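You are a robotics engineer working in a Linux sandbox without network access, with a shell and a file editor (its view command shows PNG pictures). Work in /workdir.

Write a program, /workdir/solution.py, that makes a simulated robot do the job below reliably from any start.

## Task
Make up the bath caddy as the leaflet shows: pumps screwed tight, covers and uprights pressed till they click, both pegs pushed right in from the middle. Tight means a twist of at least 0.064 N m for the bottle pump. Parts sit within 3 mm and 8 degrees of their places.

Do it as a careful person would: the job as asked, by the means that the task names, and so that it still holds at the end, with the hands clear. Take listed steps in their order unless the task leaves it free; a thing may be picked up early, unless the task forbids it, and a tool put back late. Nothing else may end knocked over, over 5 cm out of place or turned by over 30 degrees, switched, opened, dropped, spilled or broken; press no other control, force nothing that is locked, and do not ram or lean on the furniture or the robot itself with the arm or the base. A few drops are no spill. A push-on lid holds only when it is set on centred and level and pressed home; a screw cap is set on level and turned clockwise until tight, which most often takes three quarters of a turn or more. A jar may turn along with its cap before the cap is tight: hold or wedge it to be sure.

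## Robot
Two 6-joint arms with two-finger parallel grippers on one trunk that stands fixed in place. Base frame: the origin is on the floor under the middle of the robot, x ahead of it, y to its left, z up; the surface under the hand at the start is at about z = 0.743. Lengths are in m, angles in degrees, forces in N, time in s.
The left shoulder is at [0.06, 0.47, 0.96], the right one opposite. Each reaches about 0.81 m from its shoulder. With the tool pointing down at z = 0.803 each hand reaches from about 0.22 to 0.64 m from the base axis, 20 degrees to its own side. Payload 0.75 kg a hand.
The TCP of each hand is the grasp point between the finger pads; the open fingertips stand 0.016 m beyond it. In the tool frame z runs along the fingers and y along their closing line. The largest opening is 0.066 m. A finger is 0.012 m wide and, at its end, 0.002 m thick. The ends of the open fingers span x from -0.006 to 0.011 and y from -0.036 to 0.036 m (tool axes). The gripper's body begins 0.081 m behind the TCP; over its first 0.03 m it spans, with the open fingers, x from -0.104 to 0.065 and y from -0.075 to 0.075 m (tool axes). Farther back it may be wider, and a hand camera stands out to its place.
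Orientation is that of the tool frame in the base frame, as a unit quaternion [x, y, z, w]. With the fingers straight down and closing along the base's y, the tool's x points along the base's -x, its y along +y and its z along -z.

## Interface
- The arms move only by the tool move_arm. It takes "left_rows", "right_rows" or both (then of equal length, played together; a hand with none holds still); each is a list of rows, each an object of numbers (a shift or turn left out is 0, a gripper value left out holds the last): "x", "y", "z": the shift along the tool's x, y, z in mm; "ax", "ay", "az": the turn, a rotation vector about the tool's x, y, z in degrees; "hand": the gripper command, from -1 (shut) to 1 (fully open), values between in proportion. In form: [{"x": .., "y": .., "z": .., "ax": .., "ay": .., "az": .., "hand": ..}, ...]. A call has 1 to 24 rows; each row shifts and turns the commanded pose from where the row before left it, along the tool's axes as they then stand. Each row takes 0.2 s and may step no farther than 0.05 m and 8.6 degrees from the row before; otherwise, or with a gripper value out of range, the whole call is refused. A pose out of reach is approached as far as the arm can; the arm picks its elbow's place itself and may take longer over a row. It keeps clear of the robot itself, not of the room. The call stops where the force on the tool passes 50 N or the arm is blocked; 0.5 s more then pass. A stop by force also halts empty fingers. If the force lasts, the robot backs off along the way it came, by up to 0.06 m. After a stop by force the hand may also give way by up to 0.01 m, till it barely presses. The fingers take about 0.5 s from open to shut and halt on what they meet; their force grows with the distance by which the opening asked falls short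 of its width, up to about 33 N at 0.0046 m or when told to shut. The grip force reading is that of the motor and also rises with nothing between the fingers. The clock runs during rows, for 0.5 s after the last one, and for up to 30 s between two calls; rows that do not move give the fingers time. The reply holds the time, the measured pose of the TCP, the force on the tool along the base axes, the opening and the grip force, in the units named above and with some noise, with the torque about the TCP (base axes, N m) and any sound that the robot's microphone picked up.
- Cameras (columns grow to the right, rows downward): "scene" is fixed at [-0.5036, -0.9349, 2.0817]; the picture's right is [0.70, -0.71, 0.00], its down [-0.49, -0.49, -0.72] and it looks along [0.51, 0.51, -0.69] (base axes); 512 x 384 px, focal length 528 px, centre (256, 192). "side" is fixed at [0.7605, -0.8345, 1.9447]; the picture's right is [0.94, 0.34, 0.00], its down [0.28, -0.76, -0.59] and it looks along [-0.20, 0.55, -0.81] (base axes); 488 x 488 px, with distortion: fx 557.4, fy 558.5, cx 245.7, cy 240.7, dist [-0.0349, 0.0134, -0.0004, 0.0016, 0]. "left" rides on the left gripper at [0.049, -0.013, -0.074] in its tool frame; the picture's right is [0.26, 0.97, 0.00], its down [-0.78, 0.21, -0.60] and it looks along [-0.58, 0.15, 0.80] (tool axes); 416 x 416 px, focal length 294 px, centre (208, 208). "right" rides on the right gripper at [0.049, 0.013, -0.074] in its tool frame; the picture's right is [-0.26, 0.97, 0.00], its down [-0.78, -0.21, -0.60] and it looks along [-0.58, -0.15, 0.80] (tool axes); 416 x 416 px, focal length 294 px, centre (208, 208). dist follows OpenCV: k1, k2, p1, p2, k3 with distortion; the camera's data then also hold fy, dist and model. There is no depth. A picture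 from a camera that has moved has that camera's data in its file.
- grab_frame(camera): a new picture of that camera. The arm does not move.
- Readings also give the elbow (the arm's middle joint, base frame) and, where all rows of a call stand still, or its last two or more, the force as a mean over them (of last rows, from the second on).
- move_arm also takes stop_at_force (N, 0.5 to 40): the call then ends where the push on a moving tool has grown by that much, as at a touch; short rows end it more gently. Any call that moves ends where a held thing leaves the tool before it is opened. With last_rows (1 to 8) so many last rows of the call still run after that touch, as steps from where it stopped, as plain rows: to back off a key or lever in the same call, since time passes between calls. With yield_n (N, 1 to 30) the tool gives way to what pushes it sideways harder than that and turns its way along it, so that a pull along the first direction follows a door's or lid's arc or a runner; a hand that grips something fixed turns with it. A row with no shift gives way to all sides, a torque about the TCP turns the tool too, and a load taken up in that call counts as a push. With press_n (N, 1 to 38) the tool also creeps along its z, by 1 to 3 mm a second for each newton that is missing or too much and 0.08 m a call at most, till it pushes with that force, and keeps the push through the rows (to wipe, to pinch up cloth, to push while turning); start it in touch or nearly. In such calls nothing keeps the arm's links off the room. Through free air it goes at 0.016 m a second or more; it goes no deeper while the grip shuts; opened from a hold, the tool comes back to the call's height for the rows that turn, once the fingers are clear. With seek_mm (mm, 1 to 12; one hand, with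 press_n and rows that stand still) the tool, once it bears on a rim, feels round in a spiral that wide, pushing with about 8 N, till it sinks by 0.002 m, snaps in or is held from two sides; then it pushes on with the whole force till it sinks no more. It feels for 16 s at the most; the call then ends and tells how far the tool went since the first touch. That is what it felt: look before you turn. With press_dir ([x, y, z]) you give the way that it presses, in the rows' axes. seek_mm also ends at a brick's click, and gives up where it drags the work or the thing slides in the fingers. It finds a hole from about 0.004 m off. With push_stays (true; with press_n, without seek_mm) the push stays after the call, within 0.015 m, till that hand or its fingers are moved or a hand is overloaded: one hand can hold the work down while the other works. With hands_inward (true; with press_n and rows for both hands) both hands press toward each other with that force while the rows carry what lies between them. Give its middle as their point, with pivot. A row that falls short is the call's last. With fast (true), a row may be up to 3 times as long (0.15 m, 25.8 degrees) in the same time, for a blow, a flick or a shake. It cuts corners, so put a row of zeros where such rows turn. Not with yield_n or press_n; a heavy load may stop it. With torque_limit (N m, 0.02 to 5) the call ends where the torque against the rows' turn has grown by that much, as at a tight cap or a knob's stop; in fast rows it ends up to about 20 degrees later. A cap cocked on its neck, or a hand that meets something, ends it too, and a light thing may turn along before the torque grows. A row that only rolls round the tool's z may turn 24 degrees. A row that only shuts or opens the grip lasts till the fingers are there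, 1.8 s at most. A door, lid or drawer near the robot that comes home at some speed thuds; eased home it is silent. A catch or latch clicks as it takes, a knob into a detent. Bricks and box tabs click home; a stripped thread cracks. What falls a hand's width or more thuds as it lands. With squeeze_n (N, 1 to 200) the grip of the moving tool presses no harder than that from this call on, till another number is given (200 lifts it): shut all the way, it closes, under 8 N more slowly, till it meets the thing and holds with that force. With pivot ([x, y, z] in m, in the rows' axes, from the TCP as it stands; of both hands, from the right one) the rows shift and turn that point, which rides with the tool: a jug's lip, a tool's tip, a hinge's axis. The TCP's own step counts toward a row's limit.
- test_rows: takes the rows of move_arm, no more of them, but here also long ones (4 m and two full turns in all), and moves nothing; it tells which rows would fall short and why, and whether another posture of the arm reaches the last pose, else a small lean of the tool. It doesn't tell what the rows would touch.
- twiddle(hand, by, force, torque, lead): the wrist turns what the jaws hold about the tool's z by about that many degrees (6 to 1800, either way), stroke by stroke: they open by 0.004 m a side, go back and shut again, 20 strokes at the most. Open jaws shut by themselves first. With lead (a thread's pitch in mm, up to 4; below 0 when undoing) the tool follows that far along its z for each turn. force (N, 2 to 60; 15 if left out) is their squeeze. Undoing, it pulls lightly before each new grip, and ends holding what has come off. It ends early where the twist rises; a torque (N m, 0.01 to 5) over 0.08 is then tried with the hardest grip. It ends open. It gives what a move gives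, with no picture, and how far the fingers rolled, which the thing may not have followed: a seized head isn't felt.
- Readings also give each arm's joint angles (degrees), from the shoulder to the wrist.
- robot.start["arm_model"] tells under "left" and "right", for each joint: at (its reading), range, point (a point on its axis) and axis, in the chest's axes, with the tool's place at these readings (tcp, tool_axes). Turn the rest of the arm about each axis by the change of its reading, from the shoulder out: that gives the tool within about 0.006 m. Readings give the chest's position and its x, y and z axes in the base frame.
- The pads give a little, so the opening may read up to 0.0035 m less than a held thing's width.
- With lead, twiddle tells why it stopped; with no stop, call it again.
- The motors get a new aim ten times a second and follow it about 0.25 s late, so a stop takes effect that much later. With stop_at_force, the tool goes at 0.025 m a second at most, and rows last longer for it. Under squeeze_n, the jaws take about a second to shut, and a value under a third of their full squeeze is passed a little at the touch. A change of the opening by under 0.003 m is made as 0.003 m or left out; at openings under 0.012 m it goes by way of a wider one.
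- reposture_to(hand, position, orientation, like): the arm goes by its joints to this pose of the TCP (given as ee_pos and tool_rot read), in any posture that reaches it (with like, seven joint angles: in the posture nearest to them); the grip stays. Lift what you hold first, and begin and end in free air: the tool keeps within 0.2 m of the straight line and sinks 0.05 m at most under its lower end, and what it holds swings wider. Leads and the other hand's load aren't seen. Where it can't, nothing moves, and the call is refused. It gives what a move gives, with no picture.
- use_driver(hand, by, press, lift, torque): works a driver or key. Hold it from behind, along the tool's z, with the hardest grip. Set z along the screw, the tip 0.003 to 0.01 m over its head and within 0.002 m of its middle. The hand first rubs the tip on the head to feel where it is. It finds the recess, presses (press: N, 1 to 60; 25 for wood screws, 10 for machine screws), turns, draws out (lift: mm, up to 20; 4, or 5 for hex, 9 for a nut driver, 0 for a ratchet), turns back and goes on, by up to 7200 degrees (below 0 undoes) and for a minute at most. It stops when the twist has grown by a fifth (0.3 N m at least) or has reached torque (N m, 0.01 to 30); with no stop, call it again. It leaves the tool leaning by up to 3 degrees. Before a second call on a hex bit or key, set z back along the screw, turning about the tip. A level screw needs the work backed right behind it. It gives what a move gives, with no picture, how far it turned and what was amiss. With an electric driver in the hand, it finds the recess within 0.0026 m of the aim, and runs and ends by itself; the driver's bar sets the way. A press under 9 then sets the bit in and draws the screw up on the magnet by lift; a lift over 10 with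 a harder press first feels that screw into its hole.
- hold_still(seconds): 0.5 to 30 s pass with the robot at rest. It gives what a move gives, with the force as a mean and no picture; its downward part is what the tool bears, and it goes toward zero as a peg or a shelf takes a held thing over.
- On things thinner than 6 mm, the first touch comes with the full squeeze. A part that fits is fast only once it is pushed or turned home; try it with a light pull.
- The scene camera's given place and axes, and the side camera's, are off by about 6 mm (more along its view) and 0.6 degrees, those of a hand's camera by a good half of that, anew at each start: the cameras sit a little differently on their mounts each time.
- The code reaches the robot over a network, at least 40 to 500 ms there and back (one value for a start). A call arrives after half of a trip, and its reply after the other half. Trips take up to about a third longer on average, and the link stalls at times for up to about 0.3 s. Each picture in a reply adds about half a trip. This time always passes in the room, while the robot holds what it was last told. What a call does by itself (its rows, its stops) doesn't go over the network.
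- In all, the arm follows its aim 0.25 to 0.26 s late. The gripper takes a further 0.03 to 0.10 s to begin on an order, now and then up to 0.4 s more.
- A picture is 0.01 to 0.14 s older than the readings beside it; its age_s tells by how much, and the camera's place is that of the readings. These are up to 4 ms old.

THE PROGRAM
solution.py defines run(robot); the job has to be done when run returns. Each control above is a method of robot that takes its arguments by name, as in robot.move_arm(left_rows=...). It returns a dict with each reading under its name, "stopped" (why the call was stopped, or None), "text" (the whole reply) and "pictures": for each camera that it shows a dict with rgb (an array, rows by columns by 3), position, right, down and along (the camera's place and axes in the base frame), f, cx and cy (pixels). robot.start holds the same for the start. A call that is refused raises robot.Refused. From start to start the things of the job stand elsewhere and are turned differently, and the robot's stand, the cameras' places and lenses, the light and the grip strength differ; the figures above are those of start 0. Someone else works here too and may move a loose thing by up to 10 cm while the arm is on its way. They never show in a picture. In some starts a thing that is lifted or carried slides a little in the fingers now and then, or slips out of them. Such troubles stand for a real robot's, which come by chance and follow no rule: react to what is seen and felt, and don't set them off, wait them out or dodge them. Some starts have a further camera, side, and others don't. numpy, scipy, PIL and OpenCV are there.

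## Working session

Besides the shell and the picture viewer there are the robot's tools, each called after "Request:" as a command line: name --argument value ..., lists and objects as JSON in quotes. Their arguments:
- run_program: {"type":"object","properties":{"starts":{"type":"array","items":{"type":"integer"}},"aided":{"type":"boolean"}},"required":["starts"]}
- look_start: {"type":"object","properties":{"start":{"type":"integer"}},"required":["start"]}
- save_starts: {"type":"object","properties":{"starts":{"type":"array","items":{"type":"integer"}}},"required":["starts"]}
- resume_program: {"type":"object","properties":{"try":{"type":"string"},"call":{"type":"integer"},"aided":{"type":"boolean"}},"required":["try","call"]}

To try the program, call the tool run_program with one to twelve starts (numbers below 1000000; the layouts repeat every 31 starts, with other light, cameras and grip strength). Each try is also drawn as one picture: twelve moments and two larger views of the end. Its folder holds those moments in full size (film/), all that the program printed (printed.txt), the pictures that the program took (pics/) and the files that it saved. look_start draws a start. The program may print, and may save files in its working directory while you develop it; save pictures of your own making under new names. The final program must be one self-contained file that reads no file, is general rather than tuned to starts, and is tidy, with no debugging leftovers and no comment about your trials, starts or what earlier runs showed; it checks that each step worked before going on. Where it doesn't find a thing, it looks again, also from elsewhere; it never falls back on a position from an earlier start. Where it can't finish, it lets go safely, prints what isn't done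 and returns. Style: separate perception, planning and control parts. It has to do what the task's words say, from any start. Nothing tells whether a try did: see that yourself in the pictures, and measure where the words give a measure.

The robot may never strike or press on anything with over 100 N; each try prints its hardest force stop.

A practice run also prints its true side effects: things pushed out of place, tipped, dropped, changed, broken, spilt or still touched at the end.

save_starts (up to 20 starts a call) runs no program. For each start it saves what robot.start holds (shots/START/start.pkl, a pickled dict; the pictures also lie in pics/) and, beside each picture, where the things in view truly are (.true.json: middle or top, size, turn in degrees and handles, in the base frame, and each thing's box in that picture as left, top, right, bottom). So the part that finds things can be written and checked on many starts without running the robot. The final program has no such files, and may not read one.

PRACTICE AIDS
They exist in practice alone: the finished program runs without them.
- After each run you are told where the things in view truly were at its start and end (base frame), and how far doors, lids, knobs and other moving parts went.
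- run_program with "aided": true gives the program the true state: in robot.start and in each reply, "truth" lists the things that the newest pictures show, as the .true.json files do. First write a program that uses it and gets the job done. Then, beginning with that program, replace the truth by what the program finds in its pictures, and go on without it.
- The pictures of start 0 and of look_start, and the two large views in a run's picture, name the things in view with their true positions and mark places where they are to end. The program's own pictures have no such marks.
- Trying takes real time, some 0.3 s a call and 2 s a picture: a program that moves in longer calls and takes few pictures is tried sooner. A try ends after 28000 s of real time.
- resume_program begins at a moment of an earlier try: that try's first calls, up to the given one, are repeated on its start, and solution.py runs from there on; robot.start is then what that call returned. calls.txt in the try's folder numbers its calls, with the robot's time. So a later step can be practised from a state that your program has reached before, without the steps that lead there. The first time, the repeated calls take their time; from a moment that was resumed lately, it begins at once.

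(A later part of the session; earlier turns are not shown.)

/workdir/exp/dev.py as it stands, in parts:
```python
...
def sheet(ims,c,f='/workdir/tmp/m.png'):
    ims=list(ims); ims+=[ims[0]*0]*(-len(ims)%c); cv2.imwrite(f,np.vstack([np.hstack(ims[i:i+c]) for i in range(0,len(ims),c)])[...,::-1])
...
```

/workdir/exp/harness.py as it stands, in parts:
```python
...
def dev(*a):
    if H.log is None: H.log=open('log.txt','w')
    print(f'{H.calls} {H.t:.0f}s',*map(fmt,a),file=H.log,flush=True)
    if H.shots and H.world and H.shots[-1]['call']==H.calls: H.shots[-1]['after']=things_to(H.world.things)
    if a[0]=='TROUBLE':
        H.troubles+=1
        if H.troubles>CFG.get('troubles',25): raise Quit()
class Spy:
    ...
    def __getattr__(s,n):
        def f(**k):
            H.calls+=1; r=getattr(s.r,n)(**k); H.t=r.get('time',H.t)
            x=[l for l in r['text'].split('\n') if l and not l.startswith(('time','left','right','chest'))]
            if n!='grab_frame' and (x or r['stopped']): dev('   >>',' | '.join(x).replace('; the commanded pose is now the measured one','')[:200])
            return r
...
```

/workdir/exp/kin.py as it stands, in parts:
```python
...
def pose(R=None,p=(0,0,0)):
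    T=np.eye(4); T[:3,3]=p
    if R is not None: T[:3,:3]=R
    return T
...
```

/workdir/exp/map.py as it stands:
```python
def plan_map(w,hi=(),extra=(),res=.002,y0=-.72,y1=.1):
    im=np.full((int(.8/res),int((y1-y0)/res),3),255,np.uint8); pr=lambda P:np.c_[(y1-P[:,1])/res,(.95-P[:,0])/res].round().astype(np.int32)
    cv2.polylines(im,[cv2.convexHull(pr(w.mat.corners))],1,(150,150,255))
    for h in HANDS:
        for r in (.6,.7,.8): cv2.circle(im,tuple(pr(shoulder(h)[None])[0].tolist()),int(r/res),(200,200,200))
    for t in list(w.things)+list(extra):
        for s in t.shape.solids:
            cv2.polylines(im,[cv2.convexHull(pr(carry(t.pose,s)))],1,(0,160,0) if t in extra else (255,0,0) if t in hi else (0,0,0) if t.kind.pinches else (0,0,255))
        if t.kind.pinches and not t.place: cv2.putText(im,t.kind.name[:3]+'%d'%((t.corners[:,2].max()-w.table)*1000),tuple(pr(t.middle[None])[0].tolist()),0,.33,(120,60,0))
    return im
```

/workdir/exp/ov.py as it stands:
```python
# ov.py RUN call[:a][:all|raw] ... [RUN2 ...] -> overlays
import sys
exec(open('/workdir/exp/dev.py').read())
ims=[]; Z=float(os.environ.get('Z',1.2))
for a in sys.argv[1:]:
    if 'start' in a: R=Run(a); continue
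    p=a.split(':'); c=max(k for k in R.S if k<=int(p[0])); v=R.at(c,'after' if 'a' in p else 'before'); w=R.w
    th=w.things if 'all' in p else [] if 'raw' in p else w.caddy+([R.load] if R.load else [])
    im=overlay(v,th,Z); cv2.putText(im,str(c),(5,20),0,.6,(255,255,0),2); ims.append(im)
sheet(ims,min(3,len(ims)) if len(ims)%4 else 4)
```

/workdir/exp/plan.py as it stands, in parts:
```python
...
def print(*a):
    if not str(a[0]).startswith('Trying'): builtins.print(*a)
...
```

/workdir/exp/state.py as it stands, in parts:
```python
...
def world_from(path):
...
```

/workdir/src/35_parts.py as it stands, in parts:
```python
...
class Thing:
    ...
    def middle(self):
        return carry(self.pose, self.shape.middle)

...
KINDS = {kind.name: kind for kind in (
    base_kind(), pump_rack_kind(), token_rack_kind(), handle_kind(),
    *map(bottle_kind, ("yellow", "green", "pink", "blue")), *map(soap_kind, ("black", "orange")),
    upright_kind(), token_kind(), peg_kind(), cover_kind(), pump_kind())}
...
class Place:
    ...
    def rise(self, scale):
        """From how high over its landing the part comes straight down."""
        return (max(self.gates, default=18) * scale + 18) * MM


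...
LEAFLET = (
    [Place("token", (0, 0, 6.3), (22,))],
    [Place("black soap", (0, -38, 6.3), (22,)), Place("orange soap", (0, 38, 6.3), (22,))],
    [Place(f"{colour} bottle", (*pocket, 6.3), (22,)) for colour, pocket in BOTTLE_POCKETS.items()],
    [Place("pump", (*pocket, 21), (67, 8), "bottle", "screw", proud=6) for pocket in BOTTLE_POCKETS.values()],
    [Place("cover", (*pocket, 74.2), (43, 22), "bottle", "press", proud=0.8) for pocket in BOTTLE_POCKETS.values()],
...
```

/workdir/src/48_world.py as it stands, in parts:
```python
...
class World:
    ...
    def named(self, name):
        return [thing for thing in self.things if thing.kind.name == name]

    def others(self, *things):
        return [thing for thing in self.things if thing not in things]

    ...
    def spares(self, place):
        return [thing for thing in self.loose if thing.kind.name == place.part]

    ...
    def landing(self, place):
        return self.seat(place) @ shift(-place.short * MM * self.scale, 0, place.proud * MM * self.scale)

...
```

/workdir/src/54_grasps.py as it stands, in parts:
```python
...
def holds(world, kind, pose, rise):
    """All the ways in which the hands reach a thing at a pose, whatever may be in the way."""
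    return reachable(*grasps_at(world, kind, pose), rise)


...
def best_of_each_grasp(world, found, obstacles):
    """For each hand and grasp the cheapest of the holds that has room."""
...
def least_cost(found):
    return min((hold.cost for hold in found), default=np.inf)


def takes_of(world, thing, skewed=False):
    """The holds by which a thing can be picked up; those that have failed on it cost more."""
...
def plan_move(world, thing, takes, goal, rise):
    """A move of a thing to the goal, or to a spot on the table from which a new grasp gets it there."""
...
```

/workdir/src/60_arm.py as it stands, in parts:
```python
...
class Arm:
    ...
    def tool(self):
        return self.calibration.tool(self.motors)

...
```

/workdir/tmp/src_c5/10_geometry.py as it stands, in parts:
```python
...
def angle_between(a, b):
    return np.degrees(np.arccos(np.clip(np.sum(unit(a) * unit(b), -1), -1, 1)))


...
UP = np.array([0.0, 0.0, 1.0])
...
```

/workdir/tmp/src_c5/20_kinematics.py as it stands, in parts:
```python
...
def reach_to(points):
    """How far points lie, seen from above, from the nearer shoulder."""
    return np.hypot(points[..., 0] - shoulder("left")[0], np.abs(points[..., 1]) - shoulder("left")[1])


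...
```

```bash
cd /workdir; for s in 23 24 25 26 27 28; do echo "## $s"; tools/brief 036_start$s | cut -c1-130; done
```

```text
## 23
594 1259s ===== front right pump cpu 103 real 1289
594 1259s MOVE pump left 34 final cost 5.83 7.85 at [449.8 223 743.4] tilt 31.0 q [-21 32 117 -69 23 104]
674 1427s TROUBLE the caddy is not where it was
750 1589s ===== back right cover cpu 129 real 1606
750 1589s MOVE cover left 7 final cost 1.06 2.48 at [431.7 511.6 749.3] tilt 45.0 q [24 30 142 -129 40 -9]
754 1603s TROUBLE things have moved at the cover
844 1780s ===== front right cover cpu 140 real 1771
844 1780s MOVE cover left 8 final cost 0.86 2.27 at [347.5 559.5 749.3] tilt 30.0 q [2 32 115 24 58 -154]
871 1845s TROUBLE the cover is upside down
932 1972s ===== left upright cpu 153 real 1939
972 2070s MOVE upright right 173 final cost 2.34 6.51 at [654.3 -323.9 738.3] tilt 15.0 q [6 54 66 15 51 123]
988 2112s    >> the left wrist leant on something, up to 7 N
990 2116s TROUBLE the caddy is not where it was
1076 2328s ===== right upright cpu 217 real 2309
1028 2207s MOVE upright right 173 final cost 2.06 6.23 at [316.3 -221.8 738.3] tilt 15.0 q [27 25 127 32 29 73]
1076 2328s TROUBLE search
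1140 2465s TROUBLE search
1206 2612s TROUBLE search
1270 2766s TROUBLE search
1338 2925s TROUBLE search
1405 3082s TROUBLE search
1471 3232s TROUBLE search
1537 3388s TROUBLE search
1603 3534s ===== right upright cpu 409 real 3163
1603 3534s TROUBLE search
## 24
563 1242s ===== front right pump cpu 113 real 1261
563 1242s MOVE pump left 181 via cost 6.30 14.2 at [451.9 282.5 761.8] tilt 34.4 q [-39 31 117 67 33 -5]
569 1260s TROUBLE the fingers have met something at the pump
570 1263s MOVE pump left 181 via cost 6.99 15.0 at [451.9 282.9 763.6] tilt 33.7 q [-38 30 118 67 31 -5]
572 1268s TROUBLE things have moved at the pump
573 1271s MOVE pump left 37 final cost 6.18 9.61 at [452.2 282 763.8] tilt 35.1 q [-41 29 120 77 27 -9]
577 1279s    >> stops so far: 1, the hardest at 59 N | stopped in row 8 (left hand): the force on the tool passed its limit at 59 
578 1280s    >> stops so far: 1, the hardest at 59 N
578 1280s TROUBLE the left arm was stopped (stopped in row 8 (left hand): the force on the tool passed its limit at 59 N (the read
579 1282s    >> stops so far: 1, the hardest at 59 N
579 1282s MOVE pump left 87 final cost 6.55 10.4 at [452.9 281.2 762.8] tilt 35.1 q [-42 29 120 76 27 -8]
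580 1286s    >> stops so far: 1, the hardest at 59 N
582 1289s    >> stops so far: 1, the hardest at 59 N
583 1291s    >> stops so far: 1, the hardest at 59 N
584 1293s    >> stops so far: 1, the hardest at 59 N
585 1295s    >> stops so far: 1, the hardest at 59 N
586 1296s    >> stops so far: 1, the hardest at 59 N
588 1302s    >> stops so far: 1, the hardest at 59 N
589 1303s    >> stops so far: 1, the hardest at 59 N
591 1310s    >> stops so far: 1, the hardest at 59 N
592 1310s    >> stops so far: 1, the hardest at 59 N
594 1317s    >> stops so far: 1, the hardest at 59 N
595 1318s    >> stops so far: 1, the hardest at 59 N
597 1324s    >> stops so far: 1, the hardest at 59 N
599 1330s    >> stops so far: 1, the hardest at 59 N
600 1332s    >> stops so far: 1, the hardest at 59 N
601 1335s    >> stops so far: 1, the hardest at 59 N
602 1337s    >> stops so far: 1, the hardest at 59 N
603 1340s    >> stops so far: 1, the hardest at 59 N
604 1341s    >> stops so far: 1, the hardest at 59 N
605 1343s    >> stops so far: 1, the hardest at 59 N
606 1344s    >> stops so far: 1, the hardest at 59 N
607 1346s    >> stops so far: 1, the hardest at 59 N
608 1347s    >> stops so far: 1, the hardest at 59 N
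609 1350s    >> stops so far: 1, the hardest at 59 N
611 1354s    >> stops so far: 1, the hardest at 59 N
612 1355s    >> stops so far: 1, the hardest at 59 N
614 1362s    >> stops so far: 1, the hardest at 59 N
616 1368s    >> stops so far: 1, the hardest at 59 N
617 1370s    >> stops so far: 1, the hardest at 59 N
619 1379s    >> stops so far: 1, the hardest at 59 N
621 1382s    >> stops so far: 1, the hardest at 59 N
622 1384s    >> stops so far: 1, the hardest at 59 N
623 1386s    >> stops so far: 1, the hardest at 59 N
624 1387s    >> stops so far: 1, the hardest at 59 N
625 1390s    >> stops so far: 1, the hardest at 59 N
626 1394s    >> stops so far: 1, the hardest at 59 N
627 1396s    >> stops so far: 1, the hardest at 59 N
628 1398s    >> stops so far: 1, the hardest at 59 N
629 1400s    >> stops so far: 1, the hardest at 59 N
630 1402s    >> stops so far: 1, the hardest at 59 N
631 1405s    >> stops so far: 1, the hardest at 59 N
632 1406s    >> stops so far: 1, the hardest at 59 N
633 1408s    >> stops so far: 1, the hardest at 59 N
634 1412s    >> stops so far: 1, the hardest at 59 N
635 1413s    >> stops so far: 1, the hardest at 59 N
636 1416s    >> stops so far: 1, the hardest at 59 N
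637 1419s    >> stops so far: 1, the hardest at 59 N
638 1422s    >> stops so far: 1, the hardest at 59 N
639 1424s    >> stops so far: 1, the hardest at 59 N
640 1426s    >> stops so far: 1, the hardest at 59 N
641 1428s    >> stops so far: 1, the hardest at 59 N
642 1431s    >> stops so far: 1, the hardest at 59 N
643 1432s    >> stops so far: 1, the hardest at 59 N
644 1434s    >> stops so far: 1, the hardest at 59 N
645 1438s    >> stops so far: 1, the hardest at 59 N
646 1439s    >> stops so far: 1, the hardest at 59 N
647 1441s    >> stops so far: 1, the hardest at 59 N
648 1443s    >> stops so far: 1, the hardest at 59 N
649 1445s    >> stops so far: 1, the hardest at 59 N
650 1448s    >> stops so far: 1, the hardest at 59 N
652 1452s    >> stops so far: 1, the hardest at 59 N
653 1453s    >> stops so far: 1, the hardest at 59 N
654 1454s    >> stops so far: 1, the hardest at 59 N
655 1456s    >> stops so far: 1, the hardest at 59 N
656 1458s    >> stops so far: 1, the hardest at 59 N
657 1461s    >> stops so far: 1, the hardest at 59 N
659 1463s    >> stops so far: 1, the hardest at 59 N
660 1464s    >> stops so far: 1, the hardest at 59 N
661 1465s    >> stops so far: 1, the hardest at 59 N
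662 1468s    >> stops so far: 1, the hardest at 59 N
663 1468s ===== back left cover cpu 131 real 1500
663 1468s MOVE cover left 7 final cost 1.54 2.94 at [396 395.5 768.2] tilt 45.0 q [-2 23 154 -156 42 -2]
664 1475s    >> stops so far: 1, the hardest at 59 N
665 1477s    >> stops so far: 1, the hardest at 59 N
667 1480s    >> stops so far: 1, the hardest at 59 N
668 1480s    >> stops so far: 1, the hardest at 59 N
669 1483s    >> stops so far: 1, the hardest at 59 N
670 1484s    >> stops so far: 1, the hardest at 59 N
671 1486s    >> stops so far: 1, the hardest at 59 N
673 1493s    >> stops so far: 1, the hardest at 59 N
674 1496s    >> stops so far: 1, the hardest at 59 N
676 1501s    >> stops so far: 1, the hardest at 59 N
678 1507s    >> stops so far: 1, the hardest at 59 N
679 1508s    >> stops so far: 1, the hardest at 59 N
681 1513s    >> stops so far: 1, the hardest at 59 N
683 1519s    >> stops so far: 1, the hardest at 59 N
684 1526s    >> stops so far: 1, the hardest at 59 N
685 1527s    >> stops so far: 1, the hardest at 59 N
686 1529s    >> stops so far: 1, the hardest at 59 N
687 1531s    >> stops so far: 1, the hardest at 59 N
688 1533s    >> stops so far: 1, the hardest at 59 N
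689 1536s    >> stops so far: 1, the hardest at 59 N
690 1541s    >> stops so far: 1, the hardest at 59 N
692 1546s    >> stops so far: 1, the hardest at 59 N
694 1551s    >> stops so far: 1, the hardest at 59 N
696 1558s    >> stops so far: 1, the hardest at 59 N
697 1559s    >> stops so far: 1, the hardest at 59 N
698 1561s    >> stops so far: 1, the hardest at 59 N
699 1564s    >> stops so far: 1, the hardest at 59 N
700 1566s    >> stops so far: 1, the hardest at 59 N
701 1567s    >> stops so far: 1, the hardest at 59 N
701 1567s TROUBLE the cover is upside down
702 1569s    >> stops so far: 1, the hardest at 59 N
703 1575s    >> stops so far: 1, the hardest at 59 N
704 1576s    >> stops so far: 1, the hardest at 59 N
706 1580s    >> stops so far: 1, the hardest at 59 N
707 1581s    >> stops so far: 1, the hardest at 59 N
708 1582s    >> stops so far: 1, the hardest at 59 N
709 1585s    >> stops so far: 1, the hardest at 59 N
710 1586s    >> stops so far: 1, the hardest at 59 N
711 1591s    >> stops so far: 1, the hardest at 59 N
713 1595s    >> stops so far: 1, the hardest at 59 N
715 1598s    >> stops so far: 1, the hardest at 59 N
717 1605s    >> stops so far: 1, the hardest at 59 N
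718 1606s    >> stops so far: 1, the hardest at 59 N
720 1612s    >> stops so far: 1, the hardest at 59 N
721 1612s    >> stops so far: 1, the hardest at 59 N
723 1616s    >> stops so far: 1, the hardest at 59 N
725 1622s    >> stops so far: 1, the hardest at 59 N
726 1622s MOVE cover left 6 final cost 1.46 2.21 at [414.6 446.8 768.2] tilt 45.0 q [-30 30 125 64 52 -147]
727 1630s    >> stops so far: 1, the hardest at 59 N
728 1632s    >> stops so far: 1, the hardest at 59 N
730 1635s    >> stops so far: 1, the hardest at 59 N
731 1639s    >> stops so far: 1, the hardest at 59 N
732 1640s    >> stops so far: 1, the hardest at 59 N
733 1642s    >> stops so far: 1, the hardest at 59 N
734 1644s    >> stops so far: 1, the hardest at 59 N
736 1650s    >> stops so far: 1, the hardest at 59 N
737 1654s    >> stops so far: 1, the hardest at 59 N
739 1657s    >> stops so far: 1, the hardest at 59 N
740 1659s    >> stops so far: 1, the hardest at 59 N
741 1661s    >> stops so far: 1, the hardest at 59 N
742 1662s    >> stops so far: 1, the hardest at 59 N
743 1664s    >> stops so far: 1, the hardest at 59 N
744 1665s    >> stops so far: 1, the hardest at 59 N
745 1667s    >> stops so far: 1, the hardest at 59 N
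746 1670s    >> stops so far: 1, the hardest at 59 N
747 1671s    >> stops so far: 1, the hardest at 59 N
748 1672s    >> stops so far: 1, the hardest at 59 N
749 1675s    >> stops so far: 1, the hardest at 59 N
750 1676s    >> stops so far: 1, the hardest at 59 N
752 1683s    >> stops so far: 1, the hardest at 59 N
753 1685s    >> stops so far: 1, the hardest at 59 N
754 1686s    >> stops so far: 1, the hardest at 59 N
755 1690s    >> stops so far: 1, the hardest at 59 N
757 1693s    >> stops so far: 1, the hardest at 59 N
758 1695s    >> stops so far: 1, the hardest at 59 N
759 1697s    >> stops so far: 1, the hardest at 59 N
760 1699s    >> stops so far: 1, the hardest at 59 N
761 1702s    >> stops so far: 1, the hardest at 59 N
763 1706s    >> stops so far: 1, the hardest at 59 N
764 1708s    >> stops so far: 1, the hardest at 59 N
765 1709s    >> stops so far: 1, the hardest at 59 N
766 1709s ===== back right cover cpu 154 real 1721
766 1709s MOVE cover left 8 final cost 1.09 2.23 at [311.2 276 768.2] tilt 30.0 q [-57 18 140 71 30 -135]
767 1715s    >> stops so far: 1, the hardest at 59 N
768 1716s    >> stops so far: 1, the hardest at 59 N
769 1720s    >> stops so far: 1, the hardest at 59 N
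771 1723s    >> stops so far: 1, the hardest at 59 N
772 1727s    >> stops so far: 1, the hardest at 59 N
773 1729s    >> stops so far: 1, the hardest at 59 N
774 1731s    >> stops so far: 1, the hardest at 59 N
776 1737s    >> stops so far: 1, the hardest at 59 N
777 1738s    >> stops so far: 1, the hardest at 59 N
779 1740s    >> stops so far: 1, the hardest at 59 N
780 1743s    >> stops so far: 1, the hardest at 59 N
781 1744s    >> stops so far: 1, the hardest at 59 N
782 1746s    >> stops so far: 1, the hardest at 59 N
783 1749s    >> stops so far: 1, the hardest at 59 N
784 1750s    >> stops so far: 1, the hardest at 59 N
785 1752s    >> stops so far: 1, the hardest at 59 N
786 1754s    >> stops so far: 1, the hardest at 59 N
787 1755s    >> stops so far: 1, the hardest at 59 N
789 1761s    >> stops so far: 1, the hardest at 59 N
791 1764s    >> stops so far: 1, the hardest at 59 N
792 1766s    >> stops so far: 1, the hardest at 59 N
793 1768s    >> stops so far: 1, the hardest at 59 N
795 1772s    >> stops so far: 1, the hardest at 59 N
796 1774s    >> stops so far: 1, the hardest at 59 N
797 1776s    >> stops so far: 1, the hardest at 59 N
798 1776s ===== front left cover cpu 157 real 1780
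798 1776s MOVE cover left 6 final cost 1.42 2.46 at [337.7 506.7 768.2] tilt 45.0 q [-14 35 113 29 71 -159]
799 1783s    >> stops so far: 1, the hardest at 59 N
800 1785s    >> stops so far: 1, the hardest at 59 N
802 1788s    >> stops so far: 1, the hardest at 59 N
803 1791s    >> stops so far: 1, the hardest at 59 N
804 1792s    >> stops so far: 1, the hardest at 59 N
805 1794s    >> stops so far: 1, the hardest at 59 N
806 1796s    >> stops so far: 1, the hardest at 59 N
808 1802s    >> stops so far: 1, the hardest at 59 N
809 1807s    >> stops so far: 1, the hardest at 59 N
811 1809s    >> stops so far: 1, the hardest at 59 N
812 1812s    >> stops so far: 1, the hardest at 59 N
813 1814s    >> stops so far: 1, the hardest at 59 N
814 1816s    >> stops so far: 1, the hardest at 59 N
815 1818s    >> stops so far: 1, the hardest at 59 N
816 1819s    >> stops so far: 1, the hardest at 59 N
817 1820s    >> stops so far: 1, the hardest at 59 N
818 1822s    >> stops so far: 1, the hardest at 59 N
819 1824s    >> stops so far: 1, the hardest at 59 N
820 1826s    >> stops so far: 1, the hardest at 59 N
821 1828s    >> stops so far: 1, the hardest at 59 N
822 1830s    >> stops so far: 1, the hardest at 59 N
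823 1832s    >> stops so far: 1, the hardest at 59 N
824 1833s    >> stops so far: 1, the hardest at 59 N
826 1840s    >> stops so far: 1, the hardest at 59 N
827 1841s    >> stops so far: 1, the hardest at 59 N
828 1842s    >> stops so far: 1, the hardest at 59 N
829 1846s    >> stops so far: 1, the hardest at 59 N
831 1849s    >> stops so far: 1, the hardest at 59 N
832 1851s    >> stops so far: 1, the hardest at 59 N
833 1853s    >> stops so far: 1, the hardest at 59 N
834 1856s    >> stops so far: 1, the hardest at 59 N
836 1860s    >> stops so far: 1, the hardest at 59 N
837 1862s    >> stops so far: 1, the hardest at 59 N
838 1863s    >> stops so far: 1, the hardest at 59 N
839 1863s ===== front right cover cpu 160 real 1854
839 1863s MOVE cover left 12 final cost 1.73 4.17 at [422.3 184.5 768.2] tilt 0.00 q [-38 38 90 -0 52 141]
840 1870s    >> stops so far: 1, the hardest at 59 N
841 1871s    >> stops so far: 1, the hardest at 59 N
842 1877s    >> stops so far: 1, the hardest at 59 N
843 1879s    >> stops so far: 1, the hardest at 59 N
845 1882s    >> stops so far: 1, the hardest at 59 N
846 1884s    >> stops so far: 1, the hardest at 59 N
847 1887s    >> stops so far: 1, the hardest at 59 N
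848 1889s    >> stops so far: 1, the hardest at 59 N
849 1891s    >> stops so far: 1, the hardest at 59 N
850 1892s    >> stops so far: 1, the hardest at 59 N
852 1898s    >> stops so far: 1, the hardest at 59 N
853 1903s    >> stops so far: 1, the hardest at 59 N
855 1905s    >> stops so far: 1, the hardest at 59 N
856 1908s    >> stops so far: 1, the hardest at 59 N
857 1909s    >> stops so far: 1, the hardest at 59 N
858 1911s    >> stops so far: 1, the hardest at 59 N
859 1913s    >> stops so far: 1, the hardest at 59 N
< truncated lines 275-675 >
...ardest at 73 N
825 1757s    >> stops so far: 5, the hardest at 73 N
826 1758s    >> stops so far: 5, the hardest at 73 N
827 1759s    >> stops so far: 5, the hardest at 73 N
828 1762s    >> stops so far: 5, the hardest at 73 N
829 1763s    >> stops so far: 5, the hardest at 73 N
830 1766s    >> stops so far: 5, the hardest at 73 N
832 1768s    >> stops so far: 5, the hardest at 73 N
833 1769s    >> stops so far: 5, the hardest at 73 N
834 1770s    >> stops so far: 5, the hardest at 73 N
835 1772s    >> stops so far: 5, the hardest at 73 N
836 1772s ===== back left cover cpu 183 real 1770
836 1772s MOVE cover left 1 final cost 0.09 0.21 at [398.4 553.4 767.1] tilt 0.00 q [14 21 120 -0 39 -7]
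837 1781s    >> stops so far: 5, the hardest at 73 N
838 1783s    >> stops so far: 5, the hardest at 73 N
839 1784s    >> stops so far: 5, the hardest at 73 N
840 1787s    >> stops so far: 5, the hardest at 73 N
841 1787s TROUBLE things have moved at the cover
842 1791s    >> stops so far: 5, the hardest at 73 N
844 1795s    >> stops so far: 5, the hardest at 73 N
846 1800s    >> stops so far: 5, the hardest at 73 N
848 1804s    >> stops so far: 5, the hardest at 73 N
850 1807s    >> stops so far: 5, the hardest at 73 N
851 1808s    >> stops so far: 5, the hardest at 73 N
853 1812s    >> stops so far: 5, the hardest at 73 N
855 1815s    >> stops so far: 5, the hardest at 73 N
856 1815s MOVE cover left 0 final cost 0.09 0.21 at [362.2 296.7 767.1] tilt 0.00 q [-30 21 120 -0 39 1]
857 1823s    >> stops so far: 5, the hardest at 73 N
859 1826s    >> stops so far: 5, the hardest at 73 N
860 1828s    >> stops so far: 5, the hardest at 73 N
861 1831s    >> stops so far: 5, the hardest at 73 N
862 1833s    >> stops so far: 5, the hardest at 73 N
863 1835s    >> stops so far: 5, the hardest at 73 N
864 1836s    >> stops so far: 5, the hardest at 73 N
866 1841s    >> stops so far: 5, the hardest at 73 N
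868 1845s    >> stops so far: 5, the hardest at 73 N
869 1847s    >> stops so far: 5, the hardest at 73 N
870 1848s    >> stops so far: 5, the hardest at 73 N
871 1850s    >> stops so far: 5, the hardest at 73 N
872 1852s    >> stops so far: 5, the hardest at 73 N
873 1854s    >> stops so far: 5, the hardest at 73 N
874 1855s    >> stops so far: 5, the hardest at 73 N
875 1856s    >> stops so far: 5, the hardest at 73 N
876 1858s    >> stops so far: 5, the hardest at 73 N
877 1861s    >> stops so far: 5, the hardest at 73 N
878 1862s    >> stops so far: 5, the hardest at 73 N
879 1863s    >> stops so far: 5, the hardest at 73 N
880 1866s    >> stops so far: 5, the hardest at 73 N
881 1867s    >> stops so far: 5, the hardest at 73 N
883 1870s    >> stops so far: 5, the hardest at 73 N
885 1873s    >> stops so far: 5, the hardest at 73 N
886 1875s    >> stops so far: 5, the hardest at 73 N
887 1877s    >> stops so far: 5, the hardest at 73 N
888 1879s    >> stops so far: 5, the hardest at 73 N
889 1881s    >> stops so far: 5, the hardest at 73 N
891 1886s    >> stops so far: 5, the hardest at 73 N
892 1888s    >> stops so far: 5, the hardest at 73 N
893 1889s    >> stops so far: 5, the hardest at 73 N
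894 1889s ===== back right cover cpu 197 real 1870
894 1889s MOVE cover left 4 final cost 0.41 0.78 at [395.5 494.2 767.1] tilt 30.0 q [22 24 125 -44 46 -47]
895 1895s    >> stops so far: 5, the hardest at 73 N
897 1897s    >> stops so far: 5, the hardest at 73 N
898 1900s    >> stops so far: 5, the hardest at 73 N
899 1902s    >> stops so far: 5, the hardest at 73 N
900 1904s    >> stops so far: 5, the hardest at 73 N
902 1909s    >> stops so far: 5, the hardest at 73 N
903 1910s    >> stops so far: 5, the hardest at 73 N
905 1917s    >> stops so far: 5, the hardest at 73 N
906 1918s    >> stops so far: 5, the hardest at 73 N
908 1924s    >> stops so far: 5, the hardest at 73 N
909 1925s    >> stops so far: 5, the hardest at 73 N
911 1931s    >> stops so far: 5, the hardest at 73 N
913 1936s    >> stops so far: 5, the hardest at 73 N
914 1938s    >> stops so far: 5, the hardest at 73 N
915 1940s    >> stops so far: 5, the hardest at 73 N
916 1942s    >> stops so far: 5, the hardest at 73 N
917 1943s    >> stops so far: 5, the hardest at 73 N
918 1946s    >> stops so far: 5, the hardest at 73 N
919 1948s    >> stops so far: 5, the hardest at 73 N
920 1949s    >> stops so far: 5, the hardest at 73 N
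921 1950s    >> stops so far: 5, the hardest at 73 N
922 1953s    >> stops so far: 5, the hardest at 73 N
923 1954s    >> stops so far: 5, the hardest at 73 N
925 1961s    >> stops so far: 5, the hardest at 73 N
926 1962s    >> stops so far: 5, the hardest at 73 N
927 1967s    >> stops so far: 5, the hardest at 73 N
929 1969s    >> stops so far: 5, the hardest at 73 N
930 1972s    >> stops so far: 5, the hardest at 73 N
931 1974s    >> stops so far: 5, the hardest at 73 N
932 1977s    >> stops so far: 5, the hardest at 73 N
933 1978s    >> stops so far: 5, the hardest at 73 N
934 1981s    >> stops so far: 5, the hardest at 73 N
935 1982s    >> stops so far: 5, the hardest at 73 N
936 1982s TROUBLE the back right cover is not fast yet
937 1988s    >> stops so far: 5, the hardest at 73 N
938 1992s    >> stops so far: 5, the hardest at 73 N
940 1995s    >> stops so far: 5, the hardest at 73 N
941 1997s    >> stops so far: 5, the hardest at 73 N
942 1999s    >> stops so far: 5, the hardest at 73 N
944 2004s    >> stops so far: 5, the hardest at 73 N
945 2006s    >> stops so far: 5, the hardest at 73 N
946 2006s    >> stops so far: 5, the hardest at 73 N
947 2006s ===== front left cover cpu 207 real 1975
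947 2006s MOVE cover left 0 final cost 0.12 0.22 at [304.5 518.5 767.1] tilt 0.00 q [11 9 142 -0 30 -4]
948 2014s    >> stops so far: 5, the hardest at 73 N
949 2016s    >> stops so far: 5, the hardest at 73 N
950 2017s    >> stops so far: 5, the hardest at 73 N
951 2020s    >> stops so far: 5, the hardest at 73 N
953 2022s    >> stops so far: 5, the hardest at 73 N
954 2025s    >> stops so far: 5, the hardest at 73 N
955 2027s    >> stops so far: 5, the hardest at 73 N
956 2029s    >> stops so far: 5, the hardest at 73 N
958 2035s    >> stops so far: 5, the hardest at 73 N
959 2038s    >> stops so far: 5, the hardest at 73 N
960 2038s    >> stops so far: 5, the hardest at 73 N
962 2042s    >> stops so far: 5, the hardest at 73 N
963 2044s    >> stops so far: 5, the hardest at 73 N
964 2046s    >> stops so far: 5, the hardest at 73 N
965 2047s    >> stops so far: 5, the hardest at 73 N
966 2049s    >> stops so far: 5, the hardest at 73 N
967 2051s    >> stops so far: 5, the hardest at 73 N
968 2053s    >> stops so far: 5, the hardest at 73 N
969 2054s    >> stops so far: 5, the hardest at 73 N
970 2056s    >> stops so far: 5, the hardest at 73 N
971 2057s    >> stops so far: 5, the hardest at 73 N
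973 2062s    >> stops so far: 5, the hardest at 73 N
975 2066s    >> stops so far: 5, the hardest at 73 N
976 2068s    >> stops so far: 5, the hardest at 73 N
977 2070s    >> stops so far: 5, the hardest at 73 N
978 2072s    >> stops so far: 5, the hardest at 73 N
979 2074s    >> stops so far: 5, the hardest at 73 N
981 2078s    >> stops so far: 5, the hardest at 73 N
982 2080s    >> stops so far: 5, the hardest at 73 N
983 2081s    >> stops so far: 5, the hardest at 73 N
984 2081s ===== front right cover cpu 216 real 2043
984 2081s MOVE cover right 13 final cost 1.38 4.98 at [317.3 90 760.9] tilt 15.0 q [68 59 51 -13 61 146]
985 2091s    >> stops so far: 5, the hardest at 73 N
986 2092s    >> stops so far: 5, the hardest at 73 N
987 2098s    >> stops so far: 5, the hardest at 73 N
989 2100s    >> stops so far: 5, the hardest at 73 N
990 2102s    >> stops so far: 5, the hardest at 73 N
991 2104s    >> stops so far: 5, the hardest at 73 N
992 2107s    >> stops so far: 5, the hardest at 73 N
993 2109s    >> stops so far: 5, the hardest at 73 N
994 2111s    >> stops so far: 5, the hardest at 73 N
995 2112s    >> stops so far: 5, the hardest at 73 N
997 2118s    >> stops so far: 5, the hardest at 73 N
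998 2120s    >> stops so far: 5, the hardest at 73 N
1000 2127s    >> stops so far: 5, the hardest at 73 N
1002 2132s    >> stops so far: 5, the hardest at 73 N
1004 2137s    >> stops so far: 5, the hardest at 73 N
1006 2141s    >> stops so far: 5, the hardest at 73 N
1007 2143s    >> stops so far: 5, the hardest at 73 N
1008 2145s    >> stops so far: 5, the hardest at 73 N
1009 2147s    >> stops so far: 5, the hardest at 73 N
1010 2149s    >> stops so far: 5, the hardest at 73 N
1011 2151s    >> stops so far: 5, the hardest at 73 N
1012 2152s    >> stops so far: 5, the hardest at 73 N
1013 2153s    >> stops so far: 5, the hardest at 73 N
1014 2156s    >> stops so far: 5, the hardest at 73 N
1015 2156s    >> stops so far: 5, the hardest at 73 N
1017 2163s    >> stops so far: 5, the hardest at 73 N
1018 2165s    >> stops so far: 5, the hardest at 73 N
1020 2171s    >> stops so far: 5, the hardest at 73 N
1022 2177s    >> stops so far: 5, the hardest at 73 N
1023 2178s    >> stops so far: 5, the hardest at 73 N
1025 2183s    >> stops so far: 5, the hardest at 73 N
1026 2184s    >> stops so far: 5, the hardest at 73 N
1028 2187s    >> stops so far: 5, the hardest at 73 N
1029 2188s    >> stops so far: 5, the hardest at 73 N
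1030 2191s    >> stops so far: 5, the hardest at 73 N
1032 2195s    >> stops so far: 5, the hardest at 73 N
1033 2197s    >> stops so far: 5, the hardest at 73 N
1034 2198s    >> stops so far: 5, the hardest at 73 N
1035 2198s ===== left upright cpu 226 real 2142
1035 2198s MOVE upright right 131 final cost 1.47 5.45 at [495.4 -168 833.7] tilt 45.0 q [50 32 94 -58 50 -76]
1036 2205s    >> stops so far: 5, the hardest at 73 N
1037 2208s    >> stops so far: 5, the hardest at 73 N
1039 2212s    >> stops so far: 5, the hardest at 73 N
1040 2214s    >> stops so far: 5, the hardest at 73 N
1041 2215s    >> stops so far: 5, the hardest at 73 N
1042 2217s    >> stops so far: 5, the hardest at 73 N
1043 2219s    >> stops so far: 5, the hardest at 73 N
1044 2220s    >> stops so far: 5, the hardest at 73 N
1046 2226s    >> stops so far: 5, the hardest at 73 N
1047 2232s    >> stops so far: 5, the hardest at 73 N
1049 2234s    >> stops so far: 5, the hardest at 73 N
1050 2236s    >> stops so far: 5, the hardest at 73 N
1051 2238s    >> stops so far: 5, the hardest at 73 N
1052 2239s    >> stops so far: 5, the hardest at 73 N
1053 2242s    >> stops so far: 5, the hardest at 73 N
1054 2244s    >> stops so far: 5, the hardest at 73 N
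1055 2246s    >> stops so far: 5, the hardest at 73 N
1056 2247s    >> stops so far: 5, the hardest at 73 N
1057 2249s    >> stops so far: 5, the hardest at 73 N
1058 2250s    >> stops so far: 5, the hardest at 73 N
1060 2256s    >> stops so far: 5, the hardest at 73 N
1061 2257s    >> stops so far: 5, the hardest at 73 N
1062 2258s    >> stops so far: 5, the hardest at 73 N
1063 2261s    >> stops so far: 5, the hardest at 73 N
1065 2264s    >> stops so far: 5, the hardest at 73 N
1066 2266s    >> stops so far: 5, the hardest at 73 N
1067 2268s    >> stops so far: 5, the hardest at 73 N
1068 2270s    >> stops so far: 5, the hardest at 73 N
1070 2275s    >> stops so far: 5, the hardest at 73 N
1071 2276s    >> stops so far: 5, the hardest at 73 N
1072 2277s    >> stops so far: 5, the hardest at 73 N
1073 2277s ===== right upright cpu 229 real 2214
1073 2277s TROUBLE search
1074 2283s    >> stops so far: 5, the hardest at 73 N
1076 2287s    >> stops so far: 5, the hardest at 73 N
1078 2291s    >> stops so far: 5, the hardest at 73 N
1080 2295s    >> stops so far: 5, the hardest at 73 N
1082 2298s    >> stops so far: 5, the hardest at 73 N
1084 2303s    >> stops so far: 5, the hardest at 73 N
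1085 2304s    >> stops so far: 5, the hardest at 73 N
1087 2307s    >> stops so far: 5, the hardest at 73 N
1089 2311s    >> stops so far: 5, the hardest at 73 N
1091 2315s    >> stops so far: 5, the hardest at 73 N
1093 2319s    >> stops so far: 5, the hardest at 73 N
1095 2323s    >> stops so far: 5, the hardest at 73 N
1097 2327s    >> stops so far: 5, the hardest at 73 N
1098 2328s    >> stops so far: 5, the hardest at 73 N
1100 2333s    >> stops so far: 5, the hardest at 73 N
1102 2338s    >> stops so far: 5, the hardest at 73 N
1104 2344s    >> stops so far: 5, the hardest at 73 N
1105 2346s    >> stops so far: 5, the hardest at 73 N
1106 2346s    >> stops so far: 5, the hardest at 73 N
1107 2350s    >> stops so far: 5, the hardest at 73 N
1109 2353s    >> stops so far: 5, the hardest at 73 N
1111 2356s    >> stops so far: 5, the hardest at 73 N
1113 2360s    >> stops so far: 5, the hardest at 73 N
1115 2363s    >> stops so far: 5, the hardest at 73 N
1117 2368s    >> stops so far: 5, the hardest at 73 N
1118 2369s    >> stops so far: 5, the hardest at 73 N
1120 2372s    >> stops so far: 5, the hardest at 73 N
1122 2376s    >> stops so far: 5, the hardest at 73 N
1124 2380s    >> stops so far: 5, the hardest at 73 N
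1126 2386s    >> stops so far: 5, the hardest at 73 N
1128 2391s    >> stops so far: 5, the hardest at 73 N
1130 2394s    >> stops so far: 5, the hardest at 73 N
1131 2395s    >> stops so far: 5, the hardest at 73 N
1133 2398s    >> stops so far: 5, the hardest at 73 N
1135 2403s    >> stops so far: 5, the hardest at 73 N
1136 2403s TROUBLE search
## 26
113 199s ===== survey cpu 54 real 213
113 199s MOVE base left 5 via cost 0.94 1.30 at [500.9 -31.7 743.9] tilt 30.0 q [-47 61 54 -9 36 -163]
125 253s TROUBLE the base does not come up
142 289s MOVE base left 5 via cost 1.61 1.96 at [495.9 -27.5 744.1] tilt 29.9 q [-47 59 57 -9 34 -163]
154 318s TROUBLE the base does not come up
172 356s MOVE base left 4 via cost 0.96 1.81 at [491.1 -21.7 744.2] tilt 29.9 q [-47 59 58 -10 34 17]
177 373s TROUBLE things have moved at the base
715 1399s ===== front left cover cpu 119 real 1372
715 1399s MOVE cover left 9 final cost 0.31 2.49 at [268.1 293 748.8] tilt 30.0 q [-45 34 112 6 64 7]
750 1469s TROUBLE the front left cover does not sit right
## 27
112 212s ===== survey cpu 54 real 225
128 274s MOVE base left 5 via cost 0.68 1.64 at [509.5 5.7 752.7] tilt 30.0 q [-53 60 53 28 47 120]
144 308s TROUBLE the base does not come up
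378 783s ===== back left pump cpu 94 real 733
394 820s MOVE pump left 8 final cost 0.86 2.17 at [488.9 492.3 752.3] tilt 31.0 q [-7 53 70 17 84 -151]
396 825s TROUBLE things have moved at the pump
## 28
412 948s ===== back right pump cpu 83 real 859
430 993s MOVE pump right 8 final cost 1.75 2.87 at [450.1 104.7 761.1] tilt 31.0 q [61 66 41 -21 48 42]
434 1007s TROUBLE things have moved at the pump
580 1340s ===== front right pump cpu 101 real 1261
601 1389s MOVE pump left 10 final cost 0.48 2.63 at [399.3 222.9 761.1] tilt 16.0 q [-27 28 113 -26 34 86]
603 1393s TROUBLE things have moved at the pump
885 2074s ===== left upright cpu 151 real 1946
920 2167s MOVE upright left 95 final cost 1.42 4.63 at [398.7 149 755.1] tilt 15.0 q [-37 39 91 -19 52 104]
926 2184s TROUBLE things have moved at the upright
```

```bash
cd /workdir && sed -i "s/not l.startswith(('time','left','right','chest'))/not l.startswith(('time','left','right','chest','stops so far'))/" exp/harness.py && sed -i -E '/>> stops so far: [0-9]+, the hardest at [0-9]+ N$/d; s/stops so far: [0-9]+, the hardest at [0-9]+ N \| //' runs/0*/log.txt && sed -i 's/| cut -c1-170/| cut -c1-130 | head -${2:-40}/' tools/brief && tools/brief 036_start25; tools/lg 036_start26 113 180 | head -30
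```

```text
112 211s ===== survey cpu 59 real 236
144 306s MOVE base left 9 via cost 0.06 0.26 at [438.6 97.1 755.3] tilt 0.00 q [-44 49 70 0 61 -136]
154 333s TROUBLE the base does not come up
506 1096s ===== back right pump cpu 132 real 1102
522 1129s MOVE pump left 8 final cost 0.88 2.15 at [561.2 350.3 755] tilt 31.0 q [-0 55 64 -30 74 121]
524 1134s TROUBLE things have moved at the pump
600 1285s ===== front left pump cpu 141 real 1297
600 1285s MOVE pump left 36 final cost 6.50 8.99 at [502.1 464.6 755] tilt 33.1 q [5 59 58 -8 96 102]
606 1303s    >> stopped in row 8 (left hand): the force on the tool passed its limit at 51 N (the readings are from after the stop
607 1304s TROUBLE the left arm was stopped (stopped in row 8 (left hand): the force on the tool passed its limit at 51 N (the read
608 1306s MOVE pump left 39 via cost 5.59 11.3 at [504 464.5 753.9] tilt 29.4 q [1 57 60 3 92 -83]
612 1317s    >> stopped in row 7 (left hand): the force on the tool passed its limit at 50 N (the readings are from after the stop
613 1318s TROUBLE the left arm was stopped (stopped in row 7 (left hand): the force on the tool passed its limit at 50 N (the read
629 1354s MOVE pump left 34 final cost 7.00 8.70 at [503.7 464.2 754.5] tilt 41.2 q [11 61 56 -21 99 103]
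633 1365s    >> stopped in row 7 (left hand): the force on the tool passed its limit at 50 N (the readings are from after the stop
634 1366s TROUBLE the left arm was stopped (stopped in row 7 (left hand): the force on the tool passed its limit at 50 N (the read
635 1368s MOVE pump left 86 final cost 5.70 8.59 at [504 464.9 754.2] tilt 32.7 q [6 58 58 -9 95 101]
638 1374s TROUBLE the fingers have met something at the pump
733 1554s ===== front right pump cpu 164 real 1547
733 1554s MOVE pump left 181 via cost 6.76 14.7 at [437.4 446.5 754.8] tilt 31.1 q [-14 24 133 94 21 -13]
737 1568s    >> stopped in row 6 (left hand): the force on the tool passed its limit at 71 N (the readings are from after the stop
738 1568s TROUBLE the left arm was stopped (stopped in row 6 (left hand): the force on the tool passed its limit at 71 N (the read
739 1570s MOVE pump left 181 via cost 7.97 15.8 at [438.5 447.2 755.8] tilt 30.8 q [-14 24 133 93 20 -13]
742 1580s    >> stopped in row 6 (left hand): the force on the tool passed its limit at 73 N (the readings are from after the stop
743 1581s TROUBLE the left arm was stopped (stopped in row 6 (left hand): the force on the tool passed its limit at 73 N (the read
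760 1616s MOVE pump left 6 final cost 1.44 2.15 at [555.4 498.3 755] tilt 46.0 q [22 57 67 -43 80 129]
763 1624s TROUBLE things have moved at the pump
836 1772s ===== back left cover cpu 183 real 1770
836 1772s MOVE cover left 1 final cost 0.09 0.21 at [398.4 553.4 767.1] tilt 0.00 q [14 21 120 -0 39 -7]
841 1787s TROUBLE things have moved at the cover
894 1889s ===== back right cover cpu 197 real 1870
894 1889s MOVE cover left 4 final cost 0.41 0.78 at [395.5 494.2 767.1] tilt 30.0 q [22 24 125 -44 46 -47]
936 1982s TROUBLE the back right cover is not fast yet
1073 2277s ===== right upright cpu 229 real 2214
1035 2198s MOVE upright right 131 final cost 1.47 5.45 at [495.4 -168 833.7] tilt 45.0 q [50 32 94 -58 50 -76]
1073 2277s TROUBLE search
1136 2403s TROUBLE search
113 ===== survey cpu 54 real 213
113 bas97 lea0 pum93 tok97 han94 yel80 gre73 pin84 blu61 bla79 ora90 upr86 upr80 tok65 peg83 peg78 cov92 cov90 cov90 cov
113 MOVE base left 5 via cost 0.94 1.30 at [500.9 -31.7 743.9] tilt 30.0 q [-47 61 54 -9 36 -163]
117 sight base 0.95 [1 0]
118 down [-0.8 -2 2.2 -0.3 -0.1 -0.3] op 65.9 66.0
120 shut [-0.2 0.3 -0.6 0.1 -0.3 -0.1] op 42.9 43.2
121 lift [-3.3 3.8 6.5 1 0.9 0.1]
125 TROUBLE the base does not come up
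142 MOVE base left 5 via cost 1.61 1.96 at [495.9 -27.5 744.1] tilt 29.9 q [-47 59 57 -9 34 -163]
147 sight base 0.96 [0.7 0]
148 down [0.9 0.4 0.8 -0 -0 0.2] op 65.9 66.0
149 shut [1.3 -0.4 1.1 -0.1 -0.3 -0.2] op 42.9 43.2
150 lift [-3.1 4.2 6.7 1.1 1 0.1]
154 TROUBLE the base does not come up
172 MOVE base left 4 via cost 0.96 1.81 at [491.1 -21.7 744.2] tilt 29.9 q [-47 59 58 -10 34 17]
177 sight base 0.12 [5.7 0.4]
177 TROUBLE things have moved at the base
```

```bash
cd /workdir && export OMP_NUM_THREADS=1 && tools/lg 036_start25 600 613; tools/lg 036_start25 733 743;  tools/lg 036_start24 563 586; Z=1 python exp/ov.py 036_start25 605:a:all 611:a:all 736:a:all 036_start24 568:a:all
```

```text
600 caddy 0.53 242 [-0.2 0.1 -0.5 -0.1 0.5 0.3]
600 host [0.2 0.3 -0]
600 inspect 0.79 [1.3 0.6] [0 -0.7 0.5]
600 ===== front left pump cpu 141 real 1297
600 MOVE pump left 36 final cost 6.50 8.99 at [502.1 464.6 755] tilt 33.1 q [5 59 58 -8 96 102]
605 sight pump 0.90 [2.2 2.5]
606    >> stopped in row 8 (left hand): the force on the tool passed its limit at 51 N (the readings are from after the 
607 TROUBLE the left arm was stopped (stopped in row 8 (left hand): the force on the tool passed its limit at 51 N (the 
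608 MOVE pump left 39 via cost 5.59 11.3 at [504 464.5 753.9] tilt 29.4 q [1 57 60 3 92 -83]
611 sight pump 0.82 [0.8 0.4]
612    >> stopped in row 7 (left hand): the force on the tool passed its limit at 50 N (the readings are from after the 
613 TROUBLE the left arm was stopped (stopped in row 7 (left hand): the force on the tool passed its limit at 50 N (the 
733 caddy 0.55 197 [-0.1 0.8 -2.2 0.3 0 -0.2]
733 host [0 -0 -0]
733 inspect 0.84 [1.8 1.1] [1.8 0.4 0.8]
733 ===== front right pump cpu 164 real 1547
733 MOVE pump left 181 via cost 6.76 14.7 at [437.4 446.5 754.8] tilt 31.1 q [-14 24 133 94 21 -13]
736 sight pump 0.73 [1.6 0.5]
737    >> stopped in row 6 (left hand): the force on the tool passed its limit at 71 N (the readings are from after the 
738 TROUBLE the left arm was stopped (stopped in row 6 (left hand): the force on the tool passed its limit at 71 N (the 
739 MOVE pump left 181 via cost 7.97 15.8 at [438.5 447.2 755.8] tilt 30.8 q [-14 24 133 93 20 -13]
741 sight pump 0.72 [0.4 0.2]
742    >> stopped in row 6 (left hand): the force on the tool passed its limit at 73 N (the readings are from after the 
743 TROUBLE the left arm was stopped (stopped in row 6 (left hand): the force on the tool passed its limit at 73 N (the 
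563 caddy 0.70 288 [0.1 -0 0.5 0.3 0.1 -0.2]
563 host [0.3 0 -0]
563 inspect 0.80 [2 0.3] [-1.3 1.9 -0]
563 ===== front right pump cpu 113 real 1261
563 MOVE pump left 181 via cost 6.30 14.2 at [451.9 282.5 761.8] tilt 34.4 q [-39 31 117 67 33 -5]
568 sight pump 0.77 [1.8 1.6]
569 down [1.6 -1.9 7.7 0.1 -0.9 0.3] op 9.90 9.42
569 TROUBLE the fingers have met something at the pump
570 MOVE pump left 181 via cost 6.99 15.0 at [451.9 282.9 763.6] tilt 33.7 q [-38 30 118 67 31 -5]
572 sight pump 0.77 [1 10.7]
572 TROUBLE things have moved at the pump
573 MOVE pump left 37 final cost 6.18 9.61 at [452.2 282 763.8] tilt 35.1 q [-41 29 120 77 27 -9]
576 sight pump 0.90 [1.4 0.3]
577    >> stopped in row 8 (left hand): the force on the tool passed its limit at 59 N (the readings are from after the 
578 TROUBLE the left arm was stopped (stopped in row 8 (left hand): the force on the tool passed its limit at 59 N (the 
579 MOVE pump left 87 final cost 6.55 10.4 at [452.9 281.2 762.8] tilt 35.1 q [-42 29 120 76 27 -8]
581 sight pump 0.90 [0.9 1.2]
582 down [0.6 -0.4 0.8 0.1 -0 -0] op 32.5 32.4
583 shut [0.9 -2 0.8 -0.2 0.1 -0.4] op 26.4 27.4
584 lift [0.3 -0.1 20 0.1 0.1 -0]
```

View /workdir/tmp/m.png

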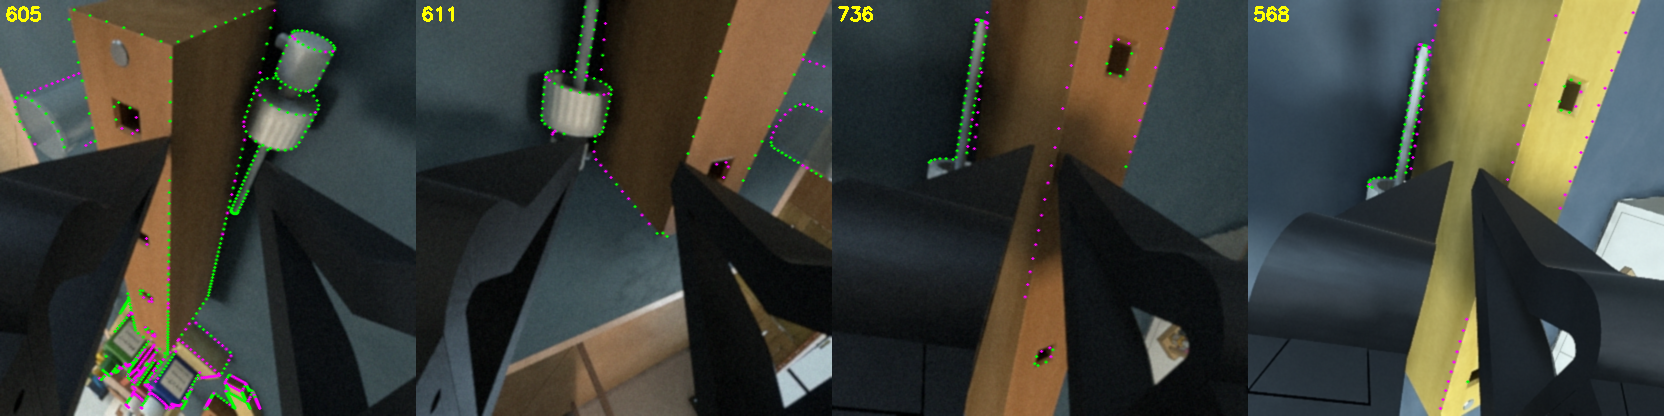

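```bash
cd /workdir && export OMP_NUM_THREADS=1 && cat > tmp/t.py <<'E'
exec(open('/workdir/exp/dev.py').read()); exec(open('/workdir/exp/map.py').read())
ims=[]
for f in ['036_start25/cp1073','036_start23/cp1076']:
    w=world_from(f'/workdir/runs/{f}.pkl'); p=LEAFLET[5][1]
    print(f,[(t.middle.round(3),round(t.pose[2,2],2),round(t.score,2),str(t.place)) for t in w.named('upright')],w.landing(p)[:3,3],reach_to(w.landing(p)[:3,3]))
    H=holds(w,KINDS['upright'],w.landing(p),p.rise(w.scale)); print('leaves',len(H),least_cost(H))
    for t in w.spares(p):
        L=best_of_each_grasp(w,H,w.others(t)); T=takes_of(w,t)
        print(len(L),least_cost(L),{h.hand for h in L},'takes',len(T),least_cost(T),[(h.hand[0],h.grasp,round(angle_between(h.tool[:3,2],-UP))) for h in T][:12]); print(plan_move(w,t,T,w.landing(p),p.rise(w.scale)) is not None)
    ims.append(plan_map(w,w.named('upright'),y0=-.62,y1=.5,res=.0022))
sheet(ims,2)
E
python tmp/t.py
```

```text
036_start25/cp1073 [(array([0.46, 0.15, 0.84]), np.float64(1.0), np.float64(0.86), 'left upright'), (array([0.6 , 0.01, 0.75]), np.float64(0.0), np.float64(0.8), 'None')] [ 0.39 -0.07  0.75] 0.521347919984849
leaves 397 0.071213248919575
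178 0.071213248919575 {'right', 'left'} takes 0 inf []
False
036_start23/cp1076 [(array([0.45, 0.07, 0.82]), np.float64(1.0), 0.79, 'left upright'), (array([ 0.48, -0.05,  0.74]), np.float64(-0.0), np.float64(0.34), 'None')] [ 0.35 -0.12  0.74] 0.4595306486272143
leaves 368 0.06389203648335524
130 0.06389203648335524 {'right', 'left'} takes 0 inf []
False
```

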